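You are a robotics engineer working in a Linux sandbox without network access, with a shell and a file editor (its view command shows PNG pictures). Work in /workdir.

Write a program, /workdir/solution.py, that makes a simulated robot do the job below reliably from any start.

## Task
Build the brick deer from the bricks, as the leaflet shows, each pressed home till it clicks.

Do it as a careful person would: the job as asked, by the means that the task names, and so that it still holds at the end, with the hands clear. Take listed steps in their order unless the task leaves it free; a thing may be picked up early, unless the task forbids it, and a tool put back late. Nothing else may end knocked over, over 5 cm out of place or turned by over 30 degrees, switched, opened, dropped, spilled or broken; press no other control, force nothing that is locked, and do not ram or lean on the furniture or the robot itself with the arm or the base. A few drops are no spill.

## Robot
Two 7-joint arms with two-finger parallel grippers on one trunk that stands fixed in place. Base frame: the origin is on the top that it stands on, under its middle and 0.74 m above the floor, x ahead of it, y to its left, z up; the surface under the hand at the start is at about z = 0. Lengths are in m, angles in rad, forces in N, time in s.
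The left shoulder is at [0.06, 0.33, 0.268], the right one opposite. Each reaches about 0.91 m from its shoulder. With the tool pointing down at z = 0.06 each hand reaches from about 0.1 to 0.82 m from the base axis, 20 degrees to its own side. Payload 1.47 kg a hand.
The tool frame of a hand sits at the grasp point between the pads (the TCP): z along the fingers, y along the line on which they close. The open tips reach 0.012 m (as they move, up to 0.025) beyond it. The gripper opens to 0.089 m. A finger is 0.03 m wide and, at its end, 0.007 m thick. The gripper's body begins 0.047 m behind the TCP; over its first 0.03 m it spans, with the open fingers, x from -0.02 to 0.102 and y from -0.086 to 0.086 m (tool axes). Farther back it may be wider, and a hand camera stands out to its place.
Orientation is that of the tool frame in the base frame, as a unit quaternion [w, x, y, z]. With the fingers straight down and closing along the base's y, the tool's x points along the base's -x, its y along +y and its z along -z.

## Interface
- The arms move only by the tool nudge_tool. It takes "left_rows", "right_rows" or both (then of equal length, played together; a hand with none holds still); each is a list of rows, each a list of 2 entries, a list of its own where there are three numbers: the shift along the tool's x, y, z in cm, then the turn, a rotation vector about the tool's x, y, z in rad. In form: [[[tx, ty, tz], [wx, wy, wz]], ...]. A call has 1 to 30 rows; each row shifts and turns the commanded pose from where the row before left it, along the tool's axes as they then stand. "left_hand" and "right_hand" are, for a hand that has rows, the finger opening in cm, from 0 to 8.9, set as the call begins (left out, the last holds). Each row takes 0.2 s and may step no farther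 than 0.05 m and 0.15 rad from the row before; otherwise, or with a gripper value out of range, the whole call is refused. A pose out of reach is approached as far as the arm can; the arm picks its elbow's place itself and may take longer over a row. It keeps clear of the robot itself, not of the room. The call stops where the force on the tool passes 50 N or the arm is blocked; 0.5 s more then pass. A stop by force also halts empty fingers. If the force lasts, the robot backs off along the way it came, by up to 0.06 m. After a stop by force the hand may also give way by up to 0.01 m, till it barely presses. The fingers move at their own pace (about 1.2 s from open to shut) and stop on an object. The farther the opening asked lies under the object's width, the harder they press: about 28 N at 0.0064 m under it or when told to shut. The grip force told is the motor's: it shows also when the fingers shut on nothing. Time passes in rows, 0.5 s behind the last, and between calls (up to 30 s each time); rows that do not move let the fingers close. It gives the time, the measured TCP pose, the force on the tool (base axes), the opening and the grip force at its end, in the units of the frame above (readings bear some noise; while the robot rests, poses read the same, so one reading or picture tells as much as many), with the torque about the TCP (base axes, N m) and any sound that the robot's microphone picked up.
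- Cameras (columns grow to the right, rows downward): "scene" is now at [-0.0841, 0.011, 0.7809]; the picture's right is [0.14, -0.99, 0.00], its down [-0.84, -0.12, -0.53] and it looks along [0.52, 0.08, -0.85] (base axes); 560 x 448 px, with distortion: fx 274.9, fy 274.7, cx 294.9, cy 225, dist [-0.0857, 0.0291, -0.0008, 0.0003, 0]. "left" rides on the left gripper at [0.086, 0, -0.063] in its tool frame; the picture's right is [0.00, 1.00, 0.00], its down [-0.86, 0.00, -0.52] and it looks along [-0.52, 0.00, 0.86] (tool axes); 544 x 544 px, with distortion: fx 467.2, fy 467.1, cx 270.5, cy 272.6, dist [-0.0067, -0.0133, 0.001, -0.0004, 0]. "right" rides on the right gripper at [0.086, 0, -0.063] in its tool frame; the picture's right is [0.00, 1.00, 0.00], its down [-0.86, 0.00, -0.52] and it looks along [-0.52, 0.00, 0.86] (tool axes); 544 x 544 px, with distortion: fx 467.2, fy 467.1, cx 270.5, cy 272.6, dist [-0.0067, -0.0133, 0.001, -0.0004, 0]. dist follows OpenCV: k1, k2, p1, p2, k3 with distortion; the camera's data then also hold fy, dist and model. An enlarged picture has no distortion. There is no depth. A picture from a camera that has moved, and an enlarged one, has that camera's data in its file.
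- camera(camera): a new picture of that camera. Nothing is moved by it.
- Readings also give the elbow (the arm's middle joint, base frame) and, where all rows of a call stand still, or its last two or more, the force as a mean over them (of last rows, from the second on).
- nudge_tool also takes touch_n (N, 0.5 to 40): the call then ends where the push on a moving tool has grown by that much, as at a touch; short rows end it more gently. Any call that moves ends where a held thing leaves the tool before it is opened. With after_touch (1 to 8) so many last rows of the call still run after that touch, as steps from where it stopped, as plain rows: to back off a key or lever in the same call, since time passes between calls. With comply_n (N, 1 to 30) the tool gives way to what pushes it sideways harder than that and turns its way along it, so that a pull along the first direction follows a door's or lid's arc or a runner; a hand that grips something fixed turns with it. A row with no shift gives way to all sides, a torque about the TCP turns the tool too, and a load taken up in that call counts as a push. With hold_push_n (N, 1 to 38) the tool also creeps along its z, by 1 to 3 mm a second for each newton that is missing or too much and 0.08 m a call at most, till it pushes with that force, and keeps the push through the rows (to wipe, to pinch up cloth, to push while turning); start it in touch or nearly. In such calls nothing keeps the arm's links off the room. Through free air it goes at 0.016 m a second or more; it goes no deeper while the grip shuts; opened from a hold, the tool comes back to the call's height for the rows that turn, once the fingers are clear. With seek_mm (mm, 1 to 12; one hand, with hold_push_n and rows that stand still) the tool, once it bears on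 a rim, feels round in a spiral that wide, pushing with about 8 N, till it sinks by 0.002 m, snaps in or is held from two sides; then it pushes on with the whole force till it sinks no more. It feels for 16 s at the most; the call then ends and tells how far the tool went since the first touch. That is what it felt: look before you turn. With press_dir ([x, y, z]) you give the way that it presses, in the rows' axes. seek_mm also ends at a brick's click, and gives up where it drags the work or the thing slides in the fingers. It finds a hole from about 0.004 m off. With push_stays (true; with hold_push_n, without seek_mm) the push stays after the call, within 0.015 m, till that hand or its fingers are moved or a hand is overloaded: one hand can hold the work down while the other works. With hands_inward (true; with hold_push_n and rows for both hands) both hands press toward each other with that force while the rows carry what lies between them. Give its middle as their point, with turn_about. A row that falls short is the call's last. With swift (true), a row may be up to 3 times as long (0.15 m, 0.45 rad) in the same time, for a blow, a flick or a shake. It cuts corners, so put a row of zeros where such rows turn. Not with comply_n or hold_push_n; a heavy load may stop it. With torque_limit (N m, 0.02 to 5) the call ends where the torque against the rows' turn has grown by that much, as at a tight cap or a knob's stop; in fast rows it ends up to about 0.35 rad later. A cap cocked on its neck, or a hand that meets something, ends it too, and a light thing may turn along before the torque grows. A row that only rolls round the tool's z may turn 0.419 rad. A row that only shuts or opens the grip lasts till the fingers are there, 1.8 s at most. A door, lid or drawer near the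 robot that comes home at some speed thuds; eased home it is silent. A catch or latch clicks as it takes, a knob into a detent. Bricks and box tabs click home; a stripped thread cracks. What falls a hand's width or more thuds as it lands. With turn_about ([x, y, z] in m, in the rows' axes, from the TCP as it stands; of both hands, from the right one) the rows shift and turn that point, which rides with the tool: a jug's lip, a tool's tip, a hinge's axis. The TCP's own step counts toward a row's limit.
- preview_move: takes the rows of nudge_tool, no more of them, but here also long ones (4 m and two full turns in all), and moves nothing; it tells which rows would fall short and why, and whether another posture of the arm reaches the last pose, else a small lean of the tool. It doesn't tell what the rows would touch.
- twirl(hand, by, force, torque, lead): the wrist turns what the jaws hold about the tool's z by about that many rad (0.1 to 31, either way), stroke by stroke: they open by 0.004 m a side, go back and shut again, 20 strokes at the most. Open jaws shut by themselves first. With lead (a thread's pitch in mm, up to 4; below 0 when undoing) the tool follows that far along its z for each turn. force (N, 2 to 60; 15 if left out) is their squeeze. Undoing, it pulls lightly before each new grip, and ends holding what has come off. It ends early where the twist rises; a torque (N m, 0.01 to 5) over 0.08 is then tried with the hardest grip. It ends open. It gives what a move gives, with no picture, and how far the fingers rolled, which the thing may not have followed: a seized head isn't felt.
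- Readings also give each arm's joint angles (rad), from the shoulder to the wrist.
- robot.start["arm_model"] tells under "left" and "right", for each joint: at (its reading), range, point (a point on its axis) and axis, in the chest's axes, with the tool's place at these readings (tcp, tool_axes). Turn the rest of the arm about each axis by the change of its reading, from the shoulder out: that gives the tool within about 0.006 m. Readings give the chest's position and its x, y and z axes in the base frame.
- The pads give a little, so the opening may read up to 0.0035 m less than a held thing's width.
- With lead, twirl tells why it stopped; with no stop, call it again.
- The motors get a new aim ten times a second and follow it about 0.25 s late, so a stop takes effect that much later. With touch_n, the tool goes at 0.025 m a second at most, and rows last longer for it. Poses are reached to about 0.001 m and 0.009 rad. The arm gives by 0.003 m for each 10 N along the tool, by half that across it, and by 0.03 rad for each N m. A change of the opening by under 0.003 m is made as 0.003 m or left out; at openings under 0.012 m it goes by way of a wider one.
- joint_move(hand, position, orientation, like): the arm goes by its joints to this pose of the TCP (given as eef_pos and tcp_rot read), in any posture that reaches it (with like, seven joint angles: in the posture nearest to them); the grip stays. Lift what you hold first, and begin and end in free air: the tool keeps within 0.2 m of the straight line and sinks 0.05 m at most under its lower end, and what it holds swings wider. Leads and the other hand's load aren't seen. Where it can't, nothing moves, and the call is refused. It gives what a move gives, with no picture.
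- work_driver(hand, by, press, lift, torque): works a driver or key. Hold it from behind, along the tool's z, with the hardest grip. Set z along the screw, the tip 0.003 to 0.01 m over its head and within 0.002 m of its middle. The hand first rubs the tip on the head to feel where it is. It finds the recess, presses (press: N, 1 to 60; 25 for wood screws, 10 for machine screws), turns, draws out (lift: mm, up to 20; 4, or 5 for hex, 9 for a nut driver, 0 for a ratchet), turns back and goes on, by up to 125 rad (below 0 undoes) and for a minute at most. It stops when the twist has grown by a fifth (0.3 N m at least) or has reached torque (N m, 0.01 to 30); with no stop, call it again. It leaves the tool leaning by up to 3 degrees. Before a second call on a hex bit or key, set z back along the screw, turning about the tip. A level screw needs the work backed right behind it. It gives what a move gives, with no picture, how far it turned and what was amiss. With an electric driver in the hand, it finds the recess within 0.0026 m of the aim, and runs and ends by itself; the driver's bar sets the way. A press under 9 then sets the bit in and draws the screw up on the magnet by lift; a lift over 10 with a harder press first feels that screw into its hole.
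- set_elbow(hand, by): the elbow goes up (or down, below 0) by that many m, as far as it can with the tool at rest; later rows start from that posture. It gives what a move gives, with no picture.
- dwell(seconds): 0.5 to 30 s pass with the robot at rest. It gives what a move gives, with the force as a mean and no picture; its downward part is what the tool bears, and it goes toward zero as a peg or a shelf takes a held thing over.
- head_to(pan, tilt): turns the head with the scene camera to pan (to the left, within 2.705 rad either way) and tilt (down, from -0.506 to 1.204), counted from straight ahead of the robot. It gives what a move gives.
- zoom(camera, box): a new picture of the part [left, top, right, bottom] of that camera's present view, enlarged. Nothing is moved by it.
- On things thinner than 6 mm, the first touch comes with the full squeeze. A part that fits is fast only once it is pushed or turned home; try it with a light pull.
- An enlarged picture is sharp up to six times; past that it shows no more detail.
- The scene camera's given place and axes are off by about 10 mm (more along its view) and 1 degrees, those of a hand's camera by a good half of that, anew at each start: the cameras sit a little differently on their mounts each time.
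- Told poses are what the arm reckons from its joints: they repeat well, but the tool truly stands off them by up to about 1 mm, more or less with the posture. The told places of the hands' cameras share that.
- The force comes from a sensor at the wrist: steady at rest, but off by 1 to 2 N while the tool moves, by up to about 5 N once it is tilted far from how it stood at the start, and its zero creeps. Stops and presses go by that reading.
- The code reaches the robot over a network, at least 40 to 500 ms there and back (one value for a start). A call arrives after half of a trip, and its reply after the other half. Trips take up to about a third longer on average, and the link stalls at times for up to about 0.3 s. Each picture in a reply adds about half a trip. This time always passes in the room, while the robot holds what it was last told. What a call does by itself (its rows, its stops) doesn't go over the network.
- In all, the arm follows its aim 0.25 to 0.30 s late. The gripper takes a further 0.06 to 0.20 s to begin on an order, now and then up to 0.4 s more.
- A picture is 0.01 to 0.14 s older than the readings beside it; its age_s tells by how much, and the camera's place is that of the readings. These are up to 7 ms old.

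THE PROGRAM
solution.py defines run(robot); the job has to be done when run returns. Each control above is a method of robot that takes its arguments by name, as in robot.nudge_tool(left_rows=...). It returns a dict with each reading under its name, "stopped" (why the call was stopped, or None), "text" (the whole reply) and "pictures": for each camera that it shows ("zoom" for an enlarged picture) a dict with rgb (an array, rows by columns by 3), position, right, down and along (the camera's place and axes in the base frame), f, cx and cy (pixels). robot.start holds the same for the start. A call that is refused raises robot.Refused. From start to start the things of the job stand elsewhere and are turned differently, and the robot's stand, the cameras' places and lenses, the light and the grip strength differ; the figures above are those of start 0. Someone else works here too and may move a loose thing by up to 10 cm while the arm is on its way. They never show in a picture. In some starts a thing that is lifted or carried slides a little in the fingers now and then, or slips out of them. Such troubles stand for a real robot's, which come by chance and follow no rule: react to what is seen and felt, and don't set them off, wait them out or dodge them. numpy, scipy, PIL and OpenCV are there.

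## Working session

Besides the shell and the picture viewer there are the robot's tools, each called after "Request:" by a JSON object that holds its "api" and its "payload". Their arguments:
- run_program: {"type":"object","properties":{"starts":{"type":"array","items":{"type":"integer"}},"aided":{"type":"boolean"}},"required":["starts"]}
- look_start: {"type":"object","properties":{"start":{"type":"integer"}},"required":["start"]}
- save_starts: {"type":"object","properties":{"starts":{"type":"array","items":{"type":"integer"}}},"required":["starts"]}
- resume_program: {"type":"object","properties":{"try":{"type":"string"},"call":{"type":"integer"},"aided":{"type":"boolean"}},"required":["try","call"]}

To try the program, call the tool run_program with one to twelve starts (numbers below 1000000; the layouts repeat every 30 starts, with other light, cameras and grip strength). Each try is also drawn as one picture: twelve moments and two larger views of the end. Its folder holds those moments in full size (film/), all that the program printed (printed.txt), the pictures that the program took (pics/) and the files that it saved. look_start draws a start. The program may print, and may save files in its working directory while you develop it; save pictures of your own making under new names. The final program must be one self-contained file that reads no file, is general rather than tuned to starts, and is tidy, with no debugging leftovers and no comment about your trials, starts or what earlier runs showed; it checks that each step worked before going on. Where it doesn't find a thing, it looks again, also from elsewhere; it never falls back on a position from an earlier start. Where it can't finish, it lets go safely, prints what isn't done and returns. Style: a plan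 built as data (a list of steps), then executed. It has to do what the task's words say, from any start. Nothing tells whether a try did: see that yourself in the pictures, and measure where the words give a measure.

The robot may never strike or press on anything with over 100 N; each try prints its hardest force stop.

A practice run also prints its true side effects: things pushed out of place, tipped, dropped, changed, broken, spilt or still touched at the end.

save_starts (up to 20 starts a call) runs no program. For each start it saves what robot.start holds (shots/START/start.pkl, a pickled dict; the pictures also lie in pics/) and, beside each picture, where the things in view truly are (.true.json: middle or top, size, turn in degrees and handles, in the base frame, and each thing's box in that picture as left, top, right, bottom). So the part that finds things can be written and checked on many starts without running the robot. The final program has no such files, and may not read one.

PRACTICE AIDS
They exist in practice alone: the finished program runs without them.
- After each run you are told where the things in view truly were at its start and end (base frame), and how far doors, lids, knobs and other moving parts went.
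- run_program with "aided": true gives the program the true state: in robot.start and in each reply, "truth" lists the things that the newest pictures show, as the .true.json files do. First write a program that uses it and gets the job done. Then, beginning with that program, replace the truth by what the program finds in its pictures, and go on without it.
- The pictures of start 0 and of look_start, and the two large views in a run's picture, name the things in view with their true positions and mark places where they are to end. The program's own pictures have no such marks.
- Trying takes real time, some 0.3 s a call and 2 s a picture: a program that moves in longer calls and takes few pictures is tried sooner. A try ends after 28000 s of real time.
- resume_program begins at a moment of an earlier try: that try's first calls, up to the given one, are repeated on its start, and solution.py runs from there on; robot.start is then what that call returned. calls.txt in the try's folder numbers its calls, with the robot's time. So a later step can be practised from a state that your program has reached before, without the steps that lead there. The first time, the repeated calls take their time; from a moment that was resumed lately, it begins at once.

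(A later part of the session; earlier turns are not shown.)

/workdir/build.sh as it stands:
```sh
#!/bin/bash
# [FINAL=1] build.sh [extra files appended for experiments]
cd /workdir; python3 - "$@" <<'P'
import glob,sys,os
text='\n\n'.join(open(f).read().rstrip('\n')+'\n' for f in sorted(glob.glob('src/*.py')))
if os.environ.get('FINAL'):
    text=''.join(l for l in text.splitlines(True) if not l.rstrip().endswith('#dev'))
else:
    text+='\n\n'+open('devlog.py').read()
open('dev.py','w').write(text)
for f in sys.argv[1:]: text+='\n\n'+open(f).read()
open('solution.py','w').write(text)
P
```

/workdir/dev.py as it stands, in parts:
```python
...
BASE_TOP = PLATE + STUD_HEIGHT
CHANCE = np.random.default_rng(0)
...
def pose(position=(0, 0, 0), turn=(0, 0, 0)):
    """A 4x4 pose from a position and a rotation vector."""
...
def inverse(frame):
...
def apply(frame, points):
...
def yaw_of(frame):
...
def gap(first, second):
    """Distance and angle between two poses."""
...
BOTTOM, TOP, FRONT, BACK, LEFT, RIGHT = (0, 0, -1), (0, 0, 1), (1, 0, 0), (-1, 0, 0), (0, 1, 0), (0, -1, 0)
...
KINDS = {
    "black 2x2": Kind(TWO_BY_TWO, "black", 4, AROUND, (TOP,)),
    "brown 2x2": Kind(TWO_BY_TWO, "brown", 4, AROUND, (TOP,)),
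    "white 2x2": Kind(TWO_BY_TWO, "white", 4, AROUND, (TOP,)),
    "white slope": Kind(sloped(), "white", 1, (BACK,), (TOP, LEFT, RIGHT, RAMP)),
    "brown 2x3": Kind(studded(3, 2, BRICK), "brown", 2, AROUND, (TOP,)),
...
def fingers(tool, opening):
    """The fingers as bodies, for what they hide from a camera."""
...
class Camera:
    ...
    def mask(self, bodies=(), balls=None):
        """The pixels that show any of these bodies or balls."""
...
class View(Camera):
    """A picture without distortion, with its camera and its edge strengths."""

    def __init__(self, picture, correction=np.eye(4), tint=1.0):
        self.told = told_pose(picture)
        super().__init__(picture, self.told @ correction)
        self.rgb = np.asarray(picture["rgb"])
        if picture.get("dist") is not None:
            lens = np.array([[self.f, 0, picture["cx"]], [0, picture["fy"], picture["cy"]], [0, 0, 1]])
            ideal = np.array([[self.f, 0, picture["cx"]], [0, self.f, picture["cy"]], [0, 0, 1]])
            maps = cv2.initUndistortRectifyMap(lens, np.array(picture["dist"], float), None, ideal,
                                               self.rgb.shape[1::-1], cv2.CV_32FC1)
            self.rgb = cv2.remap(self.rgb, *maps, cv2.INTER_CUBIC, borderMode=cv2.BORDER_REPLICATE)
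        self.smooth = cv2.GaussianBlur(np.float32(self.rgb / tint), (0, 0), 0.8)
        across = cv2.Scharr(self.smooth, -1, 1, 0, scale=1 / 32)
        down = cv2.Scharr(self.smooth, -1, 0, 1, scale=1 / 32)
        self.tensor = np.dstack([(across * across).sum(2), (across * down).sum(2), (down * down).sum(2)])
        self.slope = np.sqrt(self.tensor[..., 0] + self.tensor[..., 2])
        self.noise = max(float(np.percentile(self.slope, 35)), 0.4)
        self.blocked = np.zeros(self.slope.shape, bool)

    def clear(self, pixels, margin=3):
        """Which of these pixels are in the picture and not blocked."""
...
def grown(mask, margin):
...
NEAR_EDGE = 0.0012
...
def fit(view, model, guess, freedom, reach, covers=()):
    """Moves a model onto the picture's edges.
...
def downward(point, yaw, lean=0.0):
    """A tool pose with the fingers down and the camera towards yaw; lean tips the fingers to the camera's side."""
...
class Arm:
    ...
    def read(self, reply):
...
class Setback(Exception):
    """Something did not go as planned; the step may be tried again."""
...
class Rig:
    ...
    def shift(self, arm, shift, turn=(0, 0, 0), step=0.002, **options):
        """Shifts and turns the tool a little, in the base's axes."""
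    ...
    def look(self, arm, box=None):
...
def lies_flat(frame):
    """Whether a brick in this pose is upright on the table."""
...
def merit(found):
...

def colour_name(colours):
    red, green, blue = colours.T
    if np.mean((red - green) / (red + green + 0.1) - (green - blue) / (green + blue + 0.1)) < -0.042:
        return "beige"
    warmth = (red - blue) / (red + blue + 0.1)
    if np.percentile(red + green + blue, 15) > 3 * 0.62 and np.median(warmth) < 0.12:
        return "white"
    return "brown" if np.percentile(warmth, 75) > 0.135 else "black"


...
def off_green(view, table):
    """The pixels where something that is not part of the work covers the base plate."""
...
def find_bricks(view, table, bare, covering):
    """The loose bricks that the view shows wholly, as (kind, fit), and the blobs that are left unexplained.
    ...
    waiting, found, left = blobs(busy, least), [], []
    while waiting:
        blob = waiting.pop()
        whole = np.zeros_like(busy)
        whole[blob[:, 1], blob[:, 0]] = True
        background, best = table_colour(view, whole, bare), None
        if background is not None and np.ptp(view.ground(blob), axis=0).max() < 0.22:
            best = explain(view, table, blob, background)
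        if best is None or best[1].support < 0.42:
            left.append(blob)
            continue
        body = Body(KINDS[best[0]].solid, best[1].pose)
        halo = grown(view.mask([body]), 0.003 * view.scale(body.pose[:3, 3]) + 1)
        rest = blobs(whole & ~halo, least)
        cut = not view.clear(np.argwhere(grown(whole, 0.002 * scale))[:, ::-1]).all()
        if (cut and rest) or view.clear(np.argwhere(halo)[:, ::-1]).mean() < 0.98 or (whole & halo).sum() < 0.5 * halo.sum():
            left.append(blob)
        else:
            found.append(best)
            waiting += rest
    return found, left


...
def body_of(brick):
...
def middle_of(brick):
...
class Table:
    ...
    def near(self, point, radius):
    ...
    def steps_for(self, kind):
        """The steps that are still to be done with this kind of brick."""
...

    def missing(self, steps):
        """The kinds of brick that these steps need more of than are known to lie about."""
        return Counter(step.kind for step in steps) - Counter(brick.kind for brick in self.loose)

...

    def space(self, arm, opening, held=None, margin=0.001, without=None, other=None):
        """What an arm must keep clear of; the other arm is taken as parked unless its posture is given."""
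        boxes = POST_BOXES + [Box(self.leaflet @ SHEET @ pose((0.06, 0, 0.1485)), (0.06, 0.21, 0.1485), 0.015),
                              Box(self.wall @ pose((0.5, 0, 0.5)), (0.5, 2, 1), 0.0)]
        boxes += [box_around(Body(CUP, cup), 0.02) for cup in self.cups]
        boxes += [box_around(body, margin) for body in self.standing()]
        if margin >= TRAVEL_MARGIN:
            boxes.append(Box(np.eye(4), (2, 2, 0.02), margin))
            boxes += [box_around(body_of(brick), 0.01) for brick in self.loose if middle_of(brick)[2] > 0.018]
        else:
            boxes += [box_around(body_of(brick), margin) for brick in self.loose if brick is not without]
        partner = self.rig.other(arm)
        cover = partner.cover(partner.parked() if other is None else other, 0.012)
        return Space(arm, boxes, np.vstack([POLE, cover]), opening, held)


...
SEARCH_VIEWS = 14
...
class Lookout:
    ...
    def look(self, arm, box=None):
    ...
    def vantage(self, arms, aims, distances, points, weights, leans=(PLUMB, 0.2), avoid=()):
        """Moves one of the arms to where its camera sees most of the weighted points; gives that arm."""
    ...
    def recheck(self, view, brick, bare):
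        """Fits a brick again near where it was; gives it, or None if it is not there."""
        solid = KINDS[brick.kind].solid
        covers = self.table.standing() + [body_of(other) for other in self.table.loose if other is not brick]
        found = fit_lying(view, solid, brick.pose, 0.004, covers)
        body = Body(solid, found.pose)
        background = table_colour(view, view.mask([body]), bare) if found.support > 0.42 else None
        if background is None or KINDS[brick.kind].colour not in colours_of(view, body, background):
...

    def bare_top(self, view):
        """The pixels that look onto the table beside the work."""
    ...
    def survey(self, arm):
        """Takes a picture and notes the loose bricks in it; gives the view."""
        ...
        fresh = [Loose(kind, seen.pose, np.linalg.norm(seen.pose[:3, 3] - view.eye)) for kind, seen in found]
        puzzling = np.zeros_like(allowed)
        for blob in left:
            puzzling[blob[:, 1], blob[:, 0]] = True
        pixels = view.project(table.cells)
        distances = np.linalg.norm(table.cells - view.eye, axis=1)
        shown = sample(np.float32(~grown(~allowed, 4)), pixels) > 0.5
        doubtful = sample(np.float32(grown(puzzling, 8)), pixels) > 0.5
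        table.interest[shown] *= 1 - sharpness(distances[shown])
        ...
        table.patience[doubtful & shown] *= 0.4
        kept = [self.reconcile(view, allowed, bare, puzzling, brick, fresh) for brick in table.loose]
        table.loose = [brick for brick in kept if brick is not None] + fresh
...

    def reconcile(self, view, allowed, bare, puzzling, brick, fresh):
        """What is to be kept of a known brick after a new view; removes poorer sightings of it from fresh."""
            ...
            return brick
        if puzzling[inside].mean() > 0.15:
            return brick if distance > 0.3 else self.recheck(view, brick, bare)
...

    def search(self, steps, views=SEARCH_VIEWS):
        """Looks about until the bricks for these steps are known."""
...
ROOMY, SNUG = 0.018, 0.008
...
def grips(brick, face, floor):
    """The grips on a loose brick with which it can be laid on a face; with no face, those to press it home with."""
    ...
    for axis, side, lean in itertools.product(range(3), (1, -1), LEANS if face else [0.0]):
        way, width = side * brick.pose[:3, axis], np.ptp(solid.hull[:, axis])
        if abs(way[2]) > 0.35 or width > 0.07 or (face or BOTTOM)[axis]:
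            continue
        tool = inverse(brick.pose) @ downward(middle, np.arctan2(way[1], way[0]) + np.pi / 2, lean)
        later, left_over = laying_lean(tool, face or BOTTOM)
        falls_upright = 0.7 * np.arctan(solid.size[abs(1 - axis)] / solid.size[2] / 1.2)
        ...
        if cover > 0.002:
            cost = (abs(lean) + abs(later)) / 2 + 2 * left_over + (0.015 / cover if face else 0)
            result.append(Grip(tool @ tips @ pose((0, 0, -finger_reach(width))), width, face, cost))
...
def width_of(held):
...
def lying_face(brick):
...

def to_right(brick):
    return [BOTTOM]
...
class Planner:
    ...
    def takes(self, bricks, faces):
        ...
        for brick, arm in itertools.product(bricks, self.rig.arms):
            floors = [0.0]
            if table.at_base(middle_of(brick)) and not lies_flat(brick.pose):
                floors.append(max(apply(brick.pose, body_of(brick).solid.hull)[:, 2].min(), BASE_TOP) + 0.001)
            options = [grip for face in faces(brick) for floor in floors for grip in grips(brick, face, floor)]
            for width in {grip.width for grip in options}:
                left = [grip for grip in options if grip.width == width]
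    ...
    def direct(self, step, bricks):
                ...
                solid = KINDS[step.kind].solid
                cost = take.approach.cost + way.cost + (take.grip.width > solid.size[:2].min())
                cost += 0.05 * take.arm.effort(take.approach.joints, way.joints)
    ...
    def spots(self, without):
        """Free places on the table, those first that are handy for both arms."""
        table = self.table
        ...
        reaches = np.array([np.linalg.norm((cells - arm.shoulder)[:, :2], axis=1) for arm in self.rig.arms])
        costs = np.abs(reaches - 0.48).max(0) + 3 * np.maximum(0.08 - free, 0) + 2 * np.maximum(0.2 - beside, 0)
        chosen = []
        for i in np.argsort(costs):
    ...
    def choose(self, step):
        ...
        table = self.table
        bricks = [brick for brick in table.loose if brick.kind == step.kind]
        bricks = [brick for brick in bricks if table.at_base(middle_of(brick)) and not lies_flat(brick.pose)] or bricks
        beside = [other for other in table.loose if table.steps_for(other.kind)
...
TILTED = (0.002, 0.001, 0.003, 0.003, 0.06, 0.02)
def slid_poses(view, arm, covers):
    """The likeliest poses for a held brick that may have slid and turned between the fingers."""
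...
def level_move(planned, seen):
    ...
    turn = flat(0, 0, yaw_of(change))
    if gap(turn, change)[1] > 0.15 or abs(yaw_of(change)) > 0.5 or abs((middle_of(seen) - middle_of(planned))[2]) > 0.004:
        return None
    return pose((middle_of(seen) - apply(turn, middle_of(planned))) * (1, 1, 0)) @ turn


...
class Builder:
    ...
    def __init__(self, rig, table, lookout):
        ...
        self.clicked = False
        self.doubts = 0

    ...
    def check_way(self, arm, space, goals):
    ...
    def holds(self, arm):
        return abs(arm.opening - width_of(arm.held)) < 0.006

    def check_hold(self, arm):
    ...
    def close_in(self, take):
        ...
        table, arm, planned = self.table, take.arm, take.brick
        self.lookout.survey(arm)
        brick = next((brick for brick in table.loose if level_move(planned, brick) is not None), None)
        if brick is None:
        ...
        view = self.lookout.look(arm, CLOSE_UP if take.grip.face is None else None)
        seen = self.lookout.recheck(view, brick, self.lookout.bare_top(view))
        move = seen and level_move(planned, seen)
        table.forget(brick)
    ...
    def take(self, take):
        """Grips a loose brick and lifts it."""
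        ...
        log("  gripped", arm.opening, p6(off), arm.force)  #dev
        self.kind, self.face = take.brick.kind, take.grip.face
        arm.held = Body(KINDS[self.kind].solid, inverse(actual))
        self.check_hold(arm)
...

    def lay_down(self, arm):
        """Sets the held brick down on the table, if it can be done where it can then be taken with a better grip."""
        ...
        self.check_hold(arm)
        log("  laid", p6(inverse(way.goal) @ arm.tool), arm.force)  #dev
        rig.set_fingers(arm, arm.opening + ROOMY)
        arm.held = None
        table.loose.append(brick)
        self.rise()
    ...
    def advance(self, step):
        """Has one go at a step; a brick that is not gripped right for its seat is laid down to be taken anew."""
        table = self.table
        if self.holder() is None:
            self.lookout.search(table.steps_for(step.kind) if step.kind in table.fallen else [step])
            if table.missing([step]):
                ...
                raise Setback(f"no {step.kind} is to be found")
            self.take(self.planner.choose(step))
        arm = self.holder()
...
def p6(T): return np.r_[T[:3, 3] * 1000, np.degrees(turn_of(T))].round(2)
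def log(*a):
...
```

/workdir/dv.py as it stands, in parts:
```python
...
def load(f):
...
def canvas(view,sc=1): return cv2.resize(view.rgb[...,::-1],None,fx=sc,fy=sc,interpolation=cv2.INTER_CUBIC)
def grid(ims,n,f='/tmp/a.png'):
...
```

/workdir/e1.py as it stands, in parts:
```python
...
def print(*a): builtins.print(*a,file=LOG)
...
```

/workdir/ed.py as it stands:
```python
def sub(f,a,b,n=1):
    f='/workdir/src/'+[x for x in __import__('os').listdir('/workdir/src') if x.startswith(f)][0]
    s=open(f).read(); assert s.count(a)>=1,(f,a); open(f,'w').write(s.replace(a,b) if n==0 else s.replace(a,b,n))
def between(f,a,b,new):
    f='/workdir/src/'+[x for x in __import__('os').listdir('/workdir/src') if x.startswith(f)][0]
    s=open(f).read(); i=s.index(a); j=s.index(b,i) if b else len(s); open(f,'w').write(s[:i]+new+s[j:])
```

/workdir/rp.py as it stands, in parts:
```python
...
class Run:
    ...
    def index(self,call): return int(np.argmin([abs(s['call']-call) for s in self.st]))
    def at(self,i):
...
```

View /tmp/a.png

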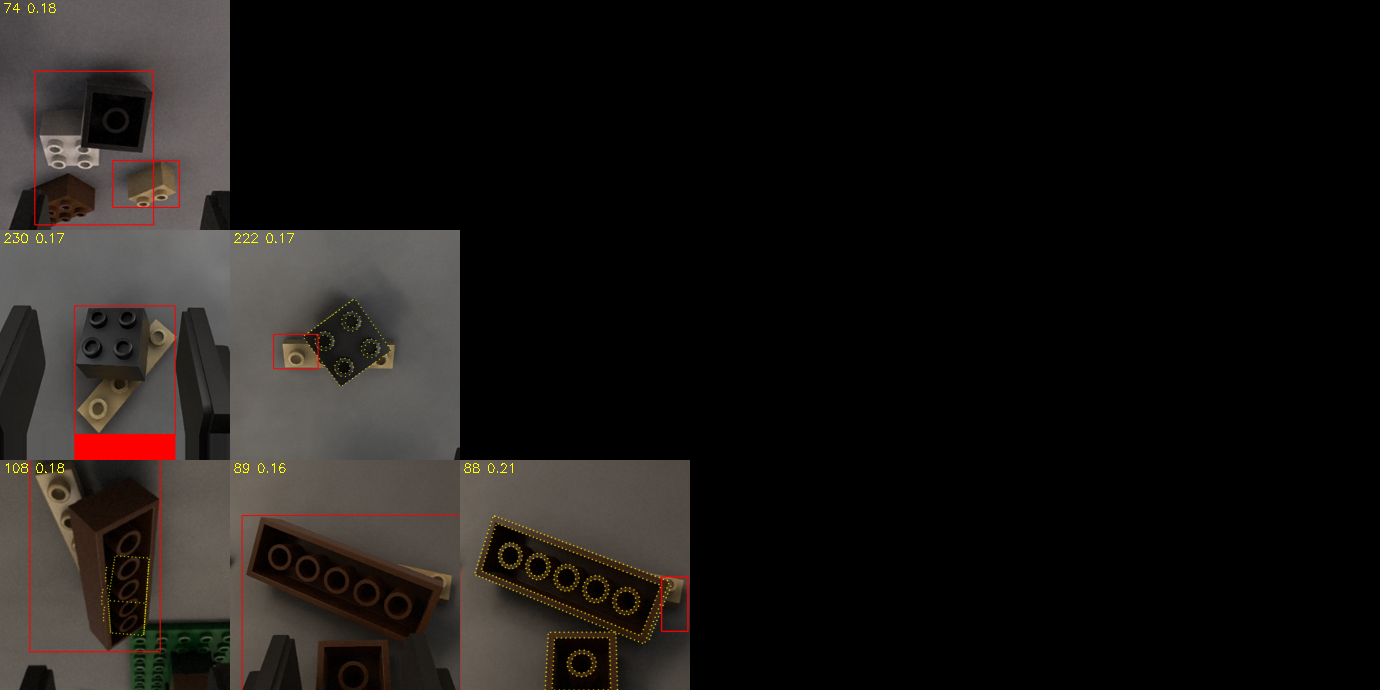

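```bash
cd /workdir; grep -n "lay \[\|laid" runs/026_start22/log.txt | cut -c1-140 | head -8; python3 - <<'P'
from rp import *
r=Run('runs/026_start22'); p=np.array([0.195,0.004,0.005]); ims=[]
for i in range(len(r.st)):
    s=r.st[i]
    if any(h for h in s['held']) and 'zoom' not in r.fs[i]:
        e=np.array(json.load(open(r.fs[i][:-4]+'.json'))['position'])
        if np.linalg.norm(e-p)<0.22:
            rig,t,lo,b,arm,v=r.at(i); v=lo.look(arm); print(i,s['call'],t.interest[t.near(p,0.04)].max(),[(k,p6(q)[:2]) for k,q,d in s['loose'] if np.linalg.norm(q[:2,3]-p[:2])<0.1])
            f,l=find_bricks(v,t,lo.bare_top(v),off_green(v,t)); print([(k,p6(x.pose)[:2]) for k,x in f],len(l))
            im=canvas(v); im[~lo.bare_top(v)]//=2; ims.append(im)
grid(ims[:3],3)
P
sed -n '/^class Space/,$p' src/40_arms.py
```

```text
50: lay [ 207.12   -0.97    0.      0.     -0.   -135.14] (0, 0, -1) 1.25
54:  laid [ 9.66  0.13 -3.93  0.06  0.1   0.08] [-0.4 -0.1  0.2]
17 68 1.8955088125 []
[('brown 2x2', array([ 193.28, -138.55]))] 1
class Space:
    """What one arm has to keep clear of, with a given opening and load."""

    def __init__(self, arm, boxes, balls, opening, held=None):
        self.arm, self.opening, self.held = arm, opening, held
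        self.boxes, self.balls = boxes, balls

    def clearance(self, joints):
        """The least distance from anything, up to 5 cm, for each posture; that of the fingers counts fourfold."""
        centres, radii = self.arm.balls(joints, self.opening, self.held)
        trunk, outer = centres[:, TRUNK_BALLS], centres[:, OUTER_BALLS]
        own = np.linalg.norm(outer[:, :, None] - trunk[:, None], axis=3) - radii[OUTER_BALLS, None] - radii[TRUNK_BALLS]
        centres, radii = centres[:, 5:], radii[5:]
        fine = radii < 0.012
        room = np.minimum(centres - ROOM_LOW, ROOM_HIGH - centres).min(2)
        room = np.minimum(room, centres[..., 2] + np.where(fine, 0.01, -0.002)) - radii
        points, sizes, room = centres.reshape(-1, 3), np.tile(radii, len(joints)), np.minimum(room, 0.05).ravel()
        for box in self.boxes:
            span = np.linalg.norm(box.half) + box.margin + 0.11
            near = np.flatnonzero(((points - box.pose[:3, 3]) ** 2).sum(1) < span ** 2)
            room[near] = np.minimum(room[near], box_distance(box, points[near]) - sizes[near])
        balls = self.balls[:, :3]
        apart = np.sqrt(np.maximum((points ** 2).sum(1)[:, None] + (balls ** 2).sum(1) - 2 * points @ balls.T, 0))
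        room = np.minimum(room, (apart - self.balls[:, 3]).min(1) - sizes).reshape(len(joints), -1)
        return np.minimum((room * np.where(fine, 4, 1)).min(1), own.min((1, 2)) - 0.015)

    def glide(self, joints, goals):
        """Follows straight moves of the tool: the postures at their ends and the least clearance on the way."""
        if not len(joints):
            return joints, np.zeros(0)
        starts, room = self.arm.tools(joints), self.clearance(joints)
        shifts = goals[:, :3, 3] - starts[:, :3, 3]
        turns = turn_of(goals[:, :3, :3] @ starts[:, :3, :3].transpose(0, 2, 1))
        steps = int(max(np.linalg.norm(shifts, axis=1).max() / 0.012, np.linalg.norm(turns, axis=1).max() / 0.1)) + 1
        joints = joints.copy()
        for part in np.linspace(0, 1, steps + 1)[1:]:
            going = np.flatnonzero(room > 0)
            if not len(going):
                break
            between = starts[going].copy()
            between[:, :3, :3] = Rotation.from_rotvec(part * turns[going]).as_matrix() @ between[:, :3, :3]
            between[:, :3, 3] += part * shifts[going]
            joints[going], arrived = self.arm.converge(joints[going], between, 4)
            room[going] = np.where(arrived, np.minimum(room[going], self.clearance(joints[going])), -1)
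        return joints, room

    def joins(self, first, second):
        """Whether a straight move of the joints is clear; from a tight spot it must not get any tighter."""
        steps = int(np.abs((second - first) * (1.5, 1.5, 1, 1, 0.6, 0.6, 0.3)).max() / 0.03) + 3
        path = np.linspace(first, second, steps)
        wanted = min(TRAVEL_CLEARANCE, self.clearance(path[[0, -1]]).min() - 0.001)
        return self.clearance(path[2::5]).min() > wanted and self.clearance(path).min() > wanted

    def route(self, first, last, attempt):
        """Postures to go through from one posture to another, or None; later attempts go farther round."""
        if not attempt and self.joins(first, last):
            return [last]
        ends = np.array([first, last])
        nodes = [ends]
        for height in (0.04, 0.1, 0.2, 0.3):
            tools = raised(self.arm.tools(ends), height)
            nodes += [self.arm.converge(ends, tools, 12)[0], self.arm.converge(ends, tools, 12, True)[0]]
        blend = first + CHANCE.random((260, 1)) * (last - first)
        spread = CHANCE.normal(size=(260, 7)) * CHANCE.uniform(0.1, 0.7 + 0.2 * attempt, (260, 1))
        nodes = np.clip(np.vstack(nodes + [blend + spread * (1, 1, 0.7, 1, 0.5, 1, 1)]), *self.arm.limits.T)
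        usable = (self.clearance(nodes) > TRAVEL_CLEARANCE + 0.003) & (self.arm.tools(nodes)[:, 2, 2] < -0.3)
        usable &= nodes[:, 5] > min(BENT_WRIST, ends[:, 5].max())
        nodes = np.vstack([ends, nodes[2:][usable[2:]]])
        costs = self.arm.effort(nodes[:, None], nodes[None]) + 0.4 + 0.5 * attempt * CHANCE.random(len(nodes))
        costs[0, 1] = costs[1, 0] = 0
        checked = set()
        for _ in range(250):
            before = dijkstra(costs, indices=0, return_predecessors=True)[1]
            chain = [1]
            while before[chain[0]] >= 0:
                chain.insert(0, before[chain[0]])
            if chain[0] != 0:
                break
            for a, b in zip(chain, chain[1:]):
                if (a, b) not in checked and not self.joins(nodes[a], nodes[b]):
                    costs[a, b] = costs[b, a] = 0
                    break
                checked.add((a, b))
            else:
                return list(nodes[chain[1:]])
        return None
```

View /tmp/a.png

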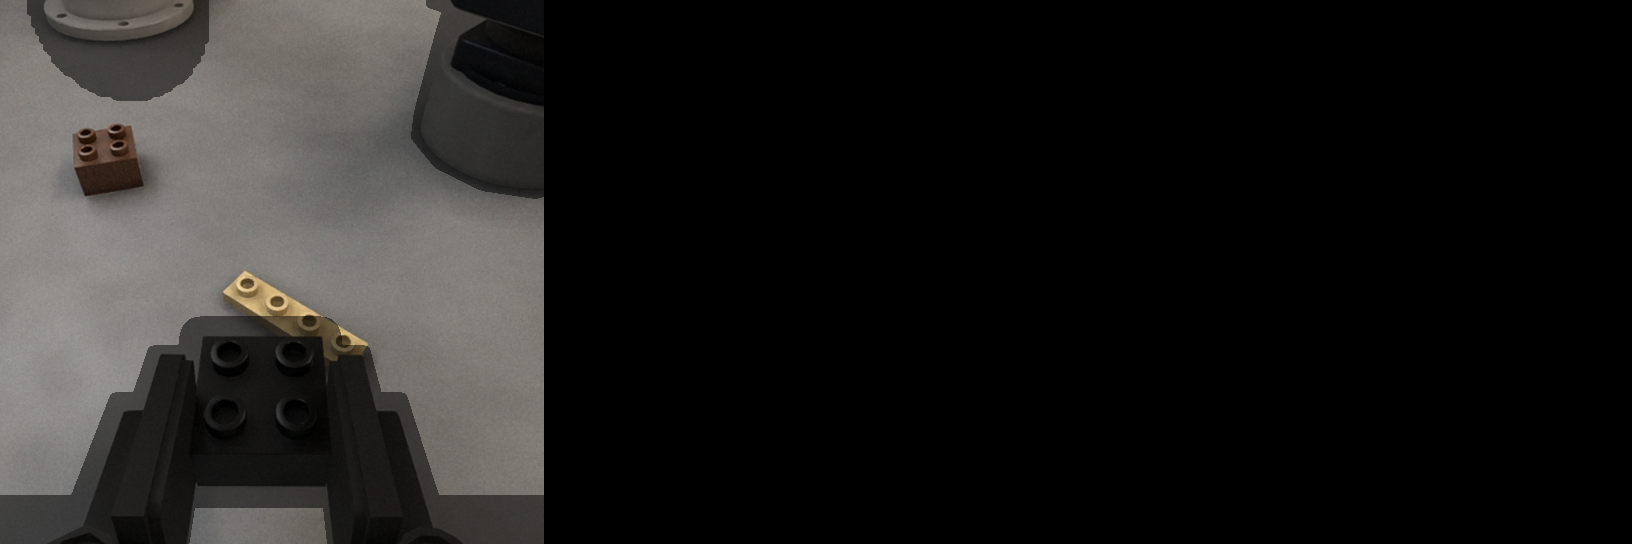

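```bash
cd /workdir; python3 - <<'P'
from ed import *
# detection
sub('55','''        if best is None or best[1].support < 0.42:
''','''        if best is None or not convincing(best[1]):
''')
sub('55','''def colour_name(colours):''','''def convincing(found):
    """Whether a loose brick's fit is good enough; a tumbled one has more poses that may fit by chance."""
    return found.support > (0.42 if lies_flat(found.pose) else 0.56)


def colour_name(colours):''')
sub('55','''        cut = not view.clear(np.argwhere(grown(whole, 0.002 * scale))[:, ::-1]).all()
        if (cut and rest) or''','''        cut = not view.clear(np.argwhere(grown(whole, 0.002 * scale))[:, ::-1]).all()
        may_be_longer = cut and rest and KINDS[best[0]].colour in ("brown", "beige")
        if may_be_longer or''')
sub('65','if found.support > 0.42 else None','if convincing(found) else None')
# survey / search
sub('65','''        puzzling = np.zeros_like(allowed)
        for blob in left:
            puzzling[blob[:, 1], blob[:, 0]] = True
''','''        for blob in left:
            view.puzzling[blob[:, 1], blob[:, 0]] = True
''')
sub('65','grown(puzzling, 8)','grown(view.puzzling, 8)')
sub('65','self.reconcile(view, allowed, bare, puzzling, brick, fresh)','self.reconcile(view, allowed, bare, brick, fresh)')
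sub('65','def reconcile(self, view, allowed, bare, puzzling, brick, fresh)','def reconcile(self, view, allowed, bare, brick, fresh)')
sub('65','if puzzling[inside]','if view.puzzling[inside]')
sub('30','''        self.blocked = np.zeros(self.slope.shape, bool)
''','''        self.blocked, self.puzzling = np.zeros((2, *self.slope.shape), bool)
''')
sub('30','''    """A picture without distortion, with its camera and its edge strengths."""
''','''    """A picture without distortion, with its camera and its edge strengths.

    blocked: the pixels that are to be ignored; puzzling: those that show something unexplained.
    """
''')
between('65','    def search(self',None,'''    def search(self, kind):
        """Looks about until a brick of this kind is known; if one has fallen, all of them, and every other time from near by."""
        table = self.table
        fallen = kind in table.fallen
        for count in range(SEARCH_VIEWS):
            if len(table.known(kind)) >= (len(table.steps_for(kind)) if fallen else 1):
                return
            aims = table.cells[CHANCE.choice(len(table.cells), 10, p=table.interest / table.interest.sum())]
            distances = (0.23,) if fallen and count % 2 == 0 else (0.25, 0.42)
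            self.survey(self.vantage(self.rig.arms, aims, distances, table.cells + (0, 0, 0.011), table.interest))
        if not table.known(kind):
            table.doubt(kind)
            raise Setback(f"no {kind} is to be found")
''')
between('60','    def missing(self','    def space(','''    def known(self, kind):
        return [brick for brick in self.loose if brick.kind == kind]

    def forget(self, brick):
        self.loose = [known for known in self.loose if known is not brick]

    def doubt(self, kind):
        """After a search in vain: the brick may have fallen over, or have been taken for something else."""
        self.fallen.add(kind)
        self.interest[self.patience < 0.2] += 0.2
        self.patience[:] = 1
        for brick in [brick for brick in self.loose if len(self.known(brick.kind)) > len(self.steps_for(brick.kind))]:
            self.forget(brick)
            self.interest[self.near(middle_of(brick), 0.03)] += 1

''')
between('80','            self.lookout.search(table.steps_for','            self.take(self.planner','''            self.lookout.search(step.kind)
''')
sub('80','''is laid down to be taken anew."""
        table = self.table
''','''is laid down to be taken anew."""
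''')
sub('70','''        bricks = [brick for brick in table.loose if brick.kind == step.kind]
''','''        bricks = table.known(step.kind)
''')
# grips on propped bricks
sub('70','''        way, width = side * brick.pose[:3, axis], np.ptp(solid.hull[:, axis])
        if abs(way[2]) > 0.35 or width > 0.07 or (face or BOTTOM)[axis]:
            continue
        tool = inverse(brick.pose) @ downward(middle, np.arctan2(way[1], way[0]) + np.pi / 2, lean)
''','''        way = side * brick.pose[:3, axis]
        tool = inverse(brick.pose) @ downward(middle, np.arctan2(way[1], way[0]) + np.pi / 2, lean)
        width = np.ptp(solid.hull @ tool[:3, 1]).round(4)
        if abs(way[2]) > 0.72 or width > 0.07 or (face or BOTTOM)[axis]:
            continue
''')
sub('70','''2 * left_over + (0.015 / cover if face else 0)''','''2 * left_over + 3 * abs(way[2]) + (0.015 / cover if face else 0)''')
sub('70','(take.grip.width > solid.size[:2].min())','(take.grip.width > solid.size[:2].min() + 0.002)')
between('70','            floors = [0.0]\n','            for width in {','''            options = [grip._replace(cost=grip.cost + extra) for face in faces(brick) for floor, extra in floors_for(brick)
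                       for grip in grips(brick, face, floor)]
''')
sub('70','''def to_right(brick):''','''def floors_for(brick):
    """The heights that the fingertips may go down to, each with its cost; a tilted or raised brick lies on something."""
    if lies_flat(brick.pose):
        return [(0.0, 0.0)]
    lowest = apply(brick.pose, body_of(brick).solid.hull)[:, 2].min()
    propped = lowest > 0.003 or brick.pose[2, :3] @ lying_face(brick) > -0.99
    return [(0.0, 2.0 * propped), (max(lowest, BASE_TOP) + 0.001, 0.5)]


def to_right(brick):''')
sub('70','''        costs = np.abs(reaches - 0.48).max(0) + 3 * np.maximum(0.08 - free, 0) + 2 * np.maximum(0.2 - beside, 0)
''','''        unsure = np.array([min(table.interest[table.near(cell, 0.05)].max(), 1) for cell in cells])
        costs = np.abs(reaches - 0.48).max(0) + 3 * np.maximum(0.08 - free, 0) + 2 * np.maximum(0.2 - beside, 0) + unsure
''')
sub('70','"""Free places on the table, those first that are handy for both arms."""','"""Free places on the table, those first that have been seen well and are handy for both arms."""')
# builder
sub('80','''    if gap(turn, change)[1] > 0.15 or abs(yaw_of(change)) > 0.5 or abs((middle_of(seen) - middle_of(planned))[2]) > 0.004:
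        return None
    return pose((middle_of(seen) - apply(turn, middle_of(planned))) * (1, 1, 0)) @ turn
''','''    shift = middle_of(seen) - apply(turn, middle_of(planned))
    slack = 1 if lies_flat(planned.pose) else 2
    if gap(turn, change)[1] > 0.15 * slack or abs(shift[2]) > 0.004 * slack or abs(yaw_of(change)) > 0.5:
        return None
    return pose(shift * (1, 1, 0)) @ turn
''')
sub('80','''        seen = self.lookout.recheck(view, brick, self.lookout.bare_top(view))
''','''        seen = self.lookout.recheck(view, brick, self.lookout.bare_top(view)) or (None if lies_flat(brick.pose) else brick)
''')
sub('80','''        return abs(arm.opening - width_of(arm.held)) < 0.006
''','''        return arm.opening > 0.5 * width_of(arm.held)
''')
sub('80','''        self.kind, self.face = take.brick.kind, take.grip.face
''','''        self.kind, self.face, self.balks = take.brick.kind, take.grip.face, 0
        if abs(arm.opening - take.grip.width) > 0.003:
            self.face = self.face or BOTTOM
''')
sub('80','self.doubts = 0','self.doubts = self.balks = 0')
sub('80','''    def lay_down(self, arm):''','''    def balk(self, brick):
        """Gives up the spot for a brick, as something seems to lie there; but not spot after spot."""
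        self.balks += 1
        if self.balks < 3:
            self.table.interest[self.table.near(middle_of(brick), 0.04)] += 1
            raise Setback(f"something lies where the {brick.kind} was to be laid")

    def lay_down(self, arm):''')
sub('80','''        self.lookout.survey(arm)
        self.check_way(arm, table.space(arm, arm.opening + ROOMY''','''        view = self.lookout.survey(arm)
        if view.puzzling[grown(view.mask([body_of(brick)]), 20)].any():
            self.balk(brick)
        self.check_way(arm, table.space(arm, arm.opening + ROOMY''')
sub('80','''        log("  laid", p6(inverse(way.goal) @ arm.tool), arm.force)  #dev
''','''        log("  laid", p6(inverse(way.goal) @ arm.tool), arm.force)  #dev
        if (arm.tool - way.goal)[2, 3] > 0.006:
            self.balk(brick)
''')
P
./build.sh; grep -h "gripped" runs/026*/log.txt | awk '{print $2}' | sort -n | awk '{printf "%.3f\n",$1}' | uniq -c | tr '\n' ';'; echo; grep -h "  laid" runs/026*/log.txt | sed 's/\[ */[/;s/  */ /g' | cut -d' ' -f3-5 | tr '\n' ';'; python3 t19.py; grep -n "missing\|Counter" src/*.py
```

```text
      8 0.016;     97 0.032;      1 0.048;     11 0.064;
[-3.99 -0.1 -11.15;[0.21 -0.51 0.06;[0.08 0.19 -0.28;[0.63 0.21 -0.28;[-0.41 0.35 0.3;[0.01 -0.17 -0.33;[0.22 -1.19 0.52;[-0.37 -0.25 -0.35;[0.19 -0.56 -0.06;[-0.48 -0.15 0.48;[0.35 -0.05 -0.11;[0.07 0.45 0.68;[0.42 -0.55 -0.03;[3.29 0.02 -1.5;[-0.43 -0.25 0.15;[9.66 0.13 -3.93;[0.36 0.01 -0.77;[-0.7 -0.22 0.33;[-0.09 -0.2 -0.04;[-1.29 -0.18 0.26;[0.69 -0.26 0.83;[-0.16 0.23 0.;[0.25 -0.41 -0.97;[0.12 -0.74 0.97;[-0.6 -0.47 -1.65;[-0.29 0.3 -0.37;[-1.43 -0.19 0.89;[0.8 0.57 -0.25;[0.15 -0.34 -1.17;[-0.33 -0.12 -0.08;[0.37 -0.57 0.04;[0.22 -0.47 -0.21;start0 74 black 2x2 0.61 [651. -34.  18.] [-0.88  0.03 -0.47] low 0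 1.8 0.19
start22 230 black 2x2 0.78 [212.  -0.  18.] [-0.23  0.24  0.94] low -1 0.5 0.17
start22 222 black 2x2 0.85 [212.   0.  18.] [-0.25  0.22  0.94] low 0 0.6 0.16
start3 88 brown 2x6 0.89 [580. -85.  16.] [-0.    0.55 -0.83] low -1 1.4 0.21
src/10_base.py:5:from collections import Counter, namedtuple
src/45_rig.py:25:        self.sounds = Counter()
```

```bash
cd /workdir; sed -i 's/abs(arm.opening - take.grip.width) > 0.003/abs(arm.opening - take.grip.width) > 0.0045/' src/80_builder.py; ./build.sh; sed -n '/STEP tail/,/STEP chest/p' runs/026_start10/log.txt | grep -v "travel\|   press\|  at \|BIAS" | sed 's/  */ /g' | cut -c1-130 | head -48; python3 - <<'P'
from rp import *
r=Run('runs/026_start10'); ims=[]
for i,s in enumerate(r.st):
    if 232<=s['call']<=257:
        im=cv2.resize(cv2.imread(r.fs[i]),(300,300),interpolation=cv2.INTER_AREA); cv2.putText(im,f"{i} call {s['call']}",(3,12),0,.45,(0,255,255)); ims.append(im)
grid(ims,4)
P
```

```text
STEP tail call 226
 take white slope right [305.37 10.5 0.11 -0. -0.01 -14.66] (0, 0, -1) to None lean -0.0 0.032 0.0
 survey right 2 1 known 6 green 0.0
 moved by [-0.08 -0.44 0.36] from survey [-0.36 0.71 -0.27]
 gripped 0.0315 [-0.58 0.54 0.3 0.47 0.05 -0.22] [ 0.3 -0.2 0.5]
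 held [ 3.53 -1.67 -10.33 0.04 19.76 0.37] 0.65
 survey right 0 0 known 5 green 0.0
 seat [ 0.75 -0.47 0.12 -0.14] 0.82
 HEARD 242 nudge_tool stopped in row 6 (right hand): the force on the tool changed by as much as was asked; the commanded pose now
 creep stopped [ 0.5 -0.1 0.3] [-0.51 -0.37 -6.22 0.34 1.25 -0.21]
SETBACK the right hand was stopped on its way down
STEP tail call 242
 lay [407.41 63.91 0. 0. -0. 44.63] (0, 0, -1) -0.34
 survey right 0 2 known 5 green 0.0
 HEARD 249 nudge_tool stopped in row 8 (right hand): the force on the tool changed by as much as was asked; the commanded pose now
 laid [ -3.99 -0.1 -11.15 0.09 0.2 -0.13] [ 0.4 -0.4 0.7]
STEP tail call 252
 take white slope left [407.41 63.91 0. 0. -0. 44.63] (0, 0, -1) to None lean 0.0 0.032 0.0
 survey left 1 2 known 6 green 0.0
SETBACK the white slope is not where it was
STEP tail call 258
 take white slope right [395.32 51.24 -0.02 0.01 -0.02 43.73] (0, 0, -1) to None lean 0.0 0.032 0.02
 survey right 1 2 known 6 green 0.0
 moved by [ 0.16 -0.3 0.43] from survey [-0.04 -1.4 -0.23]
 gripped 0.0315 [ 0.46 0.45 -0.14 0.08 -0.21 0.32] [0.3 0. 0.4]
 held [-1.57 0.61 0.74 0.01 4. 0.19] 0.61
 survey right 0 1 known 5 green 0.0
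 seat [-2.02 -2.21 0.09 0.57] 0.81
 held [ 0. -0.27 0.09 -0. 0.13 0.15] 0.6
 seat [0.09 0.31 0.17 0.04] 0.87
 touch 3.89 [0.16 2.11] [-0.4 -0.8 2.3]
 held [-0.22 0.06 0.12 -0. 0.42 0.05] 0.61
 seat [-0.18 0.01 -0.11 0.02] 0.86
 settle -0.21 [ 0.56 0.09 -1.05]
 touch 2.95 [-0.03 -0.06] [-0.6 -0.6 2.8]
 ease [ 0. -0.3 0.7] 0.35 False
 held [-0.09 0.01 -0.15 -0. 0.31 0.12] 0.63
 seat [ 0.05 -0.04 0.42 0.21] 0.84
 survey right 0 1 known 5 green 0.0
 seat [ 0.46 -1.19 -0.24 0.38] 0.61
 HEARD 315 nudge_tool None ['heard: click']
 survey right 0 1 known 5 green 0.0
 seat [ 0.23 0.23 0.19 -0.23] 0.72
 confirm 147 0.8
STEP chest call 325
```

View /tmp/a.png

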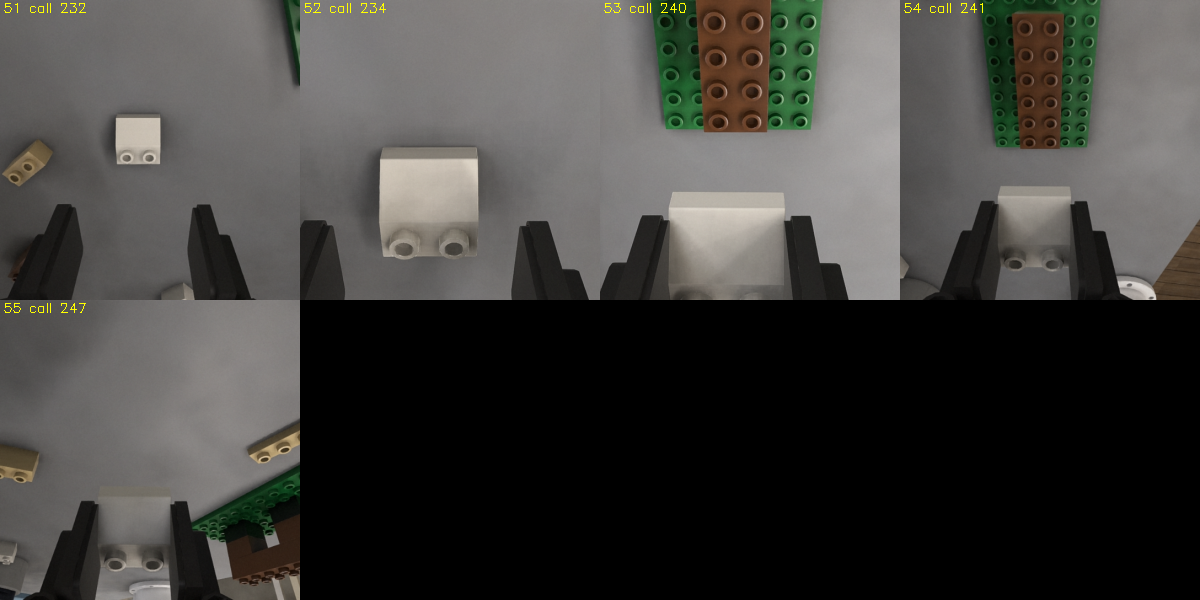

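```bash
cd /workdir; cat > held.py <<'P'
import glob,re,sys
import numpy as np
n=0
for d in sys.argv[1:]:
  for f in sorted(glob.glob(f'runs/{d}*/log.txt')):
    L=open(f).read().split('\n'); kind=None; first=False
    for i,l in enumerate(L):
        if l.startswith('STEP'): call=l.split()[-1]
        if l.startswith(' take'): kind=re.match(r' take (.*?) (left|right)',l)[1]; first=True
        if l.startswith('  held'):
            v=np.array(l[l.index('[')+1:l.index(']')].split(),float); n+=first
            if np.abs(v[[0,2]]).max()>1.6 or abs(v[4])>2.2:
                nxt=[x for x in L[i:i+40] if x.startswith(('  touch','SETB',' lay'))][:1]
                print(f.split('/')[1][:3],f.split('start')[1][:-8],call,kind,'T' if first else '-',v[[0,1,2,4]],l.split()[-1],re.sub(r'\s+',' ',nxt[0])[:26] if nxt else '')
            first=False
print(n)
P
python3 held.py 023 026
```

```text
023 1 73 black 2x2 T [-1.73  1.38  1.5   0.8 ] 0.7  touch 4.12 [0.24 2.69] [0
023 1 489 beige 1x2 T [-1.65  0.1   0.54  0.23] 0.73  touch 3.48 [-0.18 3.08] [
023 1 525 beige 1x2 T [-2.1   0.43  1.11  0.37] 0.75  touch 3.82 [0.08 2.45] [-
023 11 285 white slope T [ 2.29 -0.48 -0.26  0.14] 0.57  touch 3.84 [0.29 2.03] [-
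023 17 163 brown 2x2 T [ 0.6   0.7   6.31 -0.34] 0.78  touch 4.14 [0.11 2.15] [-
023 17 355 brown 2x2 T [ 0.45  0.03  2.91 -0.07] 0.66  touch 3.81 [-0.48 2.49] [
023 2 108 black 2x2 T [ 1.87  1.07  2.66 -1.02] 0.59  touch 3.9 [0.31 2. ] [ 0.
023 25 238 brown 2x6 T [-0.21  0.94  1.8  -0.23] 0.77  touch 3.82 [0.33 2.11] [-
023 25 343 white 2x2 T [-1.78 -1.51  0.49  0.26] 0.79  touch 3.64 [-0.03 2.12] [
023 25 383 brown 2x2 T [-1.88 -0.86  0.82  0.25] 0.72  touch 2.87 [-0.75 1.75] [
023 25 508 beige 1x2 T [-1.78  0.41  0.71  0.27] 0.66  touch 3.66 [0.03 2.79] [-
023 3 29 black 2x2 T [-2.07 -0.9   0.83  0.24] 0.54  touch 3.36 [0.8 2.63] [ 0
023 3 163 brown 2x2 T [-2.23 -1.14  0.17  0.12] 0.58  touch 4.36 [-0.14 2. ] [ 
023 3 341 white 2x2 - [1.87 1.27 0.2  0.3 ] 0.45  touch 6.72 [-0.12 2.11] [
023 3 341 white 2x2 - [-1.29 -1.54  2.4  -0.84] 0.78  touch 4.15 [0.35 0.21] [-
023 3 476 brown 2x4 plate T [-2.55  0.83  0.23  0.45] 0.68  touch 4.02 [0.57 3.12] [-
023 3 559 beige 1x2 T [-2.13  1.98 -0.03  0.63] 0.63  touch 3.83 [0.13 2.31] [ 
026 10 226 white slope T [  3.53  -1.67 -10.33  19.76] 0.65 SETBACK the right hand was
026 10 258 white slope T [-1.57  0.61  0.74  4.  ] 0.61  touch 3.89 [0.16 2.11] [-
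026 10 409 brown 2x2 T [ 1.97  0.51 -0.73 -1.36] 0.72  touch 3.74 [0.53 2.38] [-
026 10 546 beige 1x2 T [-1.69 -0.33  0.73  0.53] 0.84  touch 3.03 [-0.13 2.64] [
026 13 288 white slope T [-3.35 -0.86  1.04  3.03] 0.61  touch 3.66 [-0.22 2.26] [
026 13 579 beige 1x2 T [-2.53  1.21  0.92  0.3 ] 0.8  touch 3.73 [-0.16 2.64] [
026 13 630 beige 1x2 T [-1.93 -1.46  1.23  0.74] 0.76  touch 3.86 [0.63 2.29] [0
026 13 703 beige 1x4 plate T [-2.08 -0.87 -0.15 -0.58] 0.75  touch 4.42 [0.01 2.91] [-
026 17 26 black 2x2 T [-1.7   0.09  0.54 -0.03] 0.59  touch 3.9 [-0.04 1.92] [-
026 17 154 brown 2x2 T [ 1.95  0.6   0.06 -0.67] 0.82  touch 4.34 [-0.06 2.36] [
026 17 544 brown 2x4 plate T [1.82 0.52 0.64 0.33] 0.72  touch 4.46 [-0.45 2.49] [
026 22 78 black 2x2 T [-0.86  0.7   4.33  0.25] 0.63  touch 3.82 [0.58 2. ] [-0
026 3 56 black 2x2 T [ 0.68  2.   -2.15 -0.93] 0.68  touch 3.92 [-0. 2.74] [-0
026 3 179 black 2x2 T [ 0.11  1.42 -2.01 -0.97] 0.6  touch 3.84 [0.22 3.11] [-
026 8 379 white slope T [-1.71  1.31 -0.35  1.13] 0.53  touch 4.52 [-0.08 2.83] [
026 8 651 beige 1x2 T [-2.2  -0.83  0.55  0.42] 0.67  touch 4.16 [-0.16 2.92] [
176
```

```bash
cd /workdir; cat > t20.py <<'P'
from rp import *
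import dev
dev.log=lambda *a: None
for d in sorted(glob.glob('runs/026*'))+sorted(glob.glob('runs/023*')):
    r=Run(d)
    for i,s in enumerate(r.st[:-1]):
        h=[x for x in s['held'] if x]
        if h and h[0][0]=='white slope' and 'zoom' in r.fs[i] and 'zoom' not in r.fs[i+1] and not any(r.st[i-1]['held']):
            out=[]
            try: rig,t,lo,b,arm,v=r.at(i); held=arm.held
            except Exception as e: print(d,e); continue
            for j in (i,i+1):
                rig,t,lo,b,arm,v=r.at(j); arm.held=held; covers=fingers(arm.tool,arm.opening)
                f0=fit(v,[held],arm.tool,TILTED,0.002,covers)
                f1=max([fit(v,[held],fr,TILTED,NEAR_EDGE,covers) for fr in slid_poses(v,arm,covers)],key=merit)
                out+=[f"{p6(inverse(arm.tool)@f.pose)[[0,2,4]].round(1)} m{merit(f):.0f}" for f in (f0,f1)]
            print(d[5:],round(float(held.pose[0,0])),' | '.join(out))
P
python3 t20.py 2>&1 | sed 's/  */ /g'
```

```text
026_start10 1 [-1.3 0.3 0.8] m17 | [ 3.5 -10.3 19.8] m18 | [-1.2 0.4 0.9] m35 | [-1.2 0.4 0.9] m35
026_start10 1 [-0.1 0.2 0.6] m17 | [-1.6 0.7 4. ] m19 | [0.1 0.2 0.4] m34 | [-0.2 0.2 1.2] m34
026_start13 1 [-2.3 0.6 0.8] m26 | [-3.4 1. 3. ] m27 | [-2. 0.4 0.3] m41 | [-2. 0.4 0.3] m41
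026_start17 -1 [-0.4 0.3 0.8] m40 | [-0.4 0.2 0.8] m40 | [-0.6 0.6 0.8] m43 | [-0.6 0.6 0.8] m43
026_start29 -1 [-1.3 -0.5 -0.8] m45 | [-1.3 -0.5 -0.8] m45 | [-2.3 -0.2 -0.2] m37 | [-2.4 -0.1 -0.1] m38
026_start8 1 [-1.7 -0.4 1.1] m14 | [ 4. -3. -8.] m8 | [-1.1 0.7 -0.2] m34 | [-1.1 0.7 -0.3] m34
023_start1 -1 [-0.1 -0.1 -0.9] m40 | [-0.2 -0.1 -0.8] m41 | [-0.2 -0.1 -0.7] m41 | [-0.2 -0.1 -0.7] m41
023_start10 1 [-1.1 0.3 0.5] m17 | [ 3. -10.1 19.7] m17 | [-0.9 0.2 0.4] m34 | [-0.9 0.2 0.4] m34
023_start11 1 [ 2.3 -0.3 0.2] m31 | [ 2.3 -0.3 0.1] m31 | [ 2.6 -0.3 0.1] m29 | [ 2.6 -0.3 0.1] m29
023_start17 1 [-0.2 -0.2 1.4] m25 | [-0.2 -0.2 1.4] m25 | [-0.6 0.2 1.6] m27 | [-0.6 0.2 1.5] m27
023_start17 -1 [-0.7 0.3 0.5] m39 | [-0.7 0.3 0.5] m39 | [-0.5 0.1 0.7] m42 | [-0.5 0.1 0.7] m42
023_start2 -1 [ 1. -0.3 -1. ] m53 | [ 1. -0.3 -1. ] m53 | [ 1. -0.4 -0.7] m42 | [ 1. -0.4 -0.7] m43
023_start25 -1 [-0.3 0.4 0.2] m42 | [-0.4 0.5 0.3] m41 | [-0.9 0.9 0.5] m38 | [-1.3 1.4 0.8] m40
023_start3 -1 [ 0.7 -0.8 -0.9] m40 | [ 0.8 -0.8 -1. ] m40 | [ 0.4 -0. -0.5] m38 | [ 0.5 -0. -0.6] m38
```

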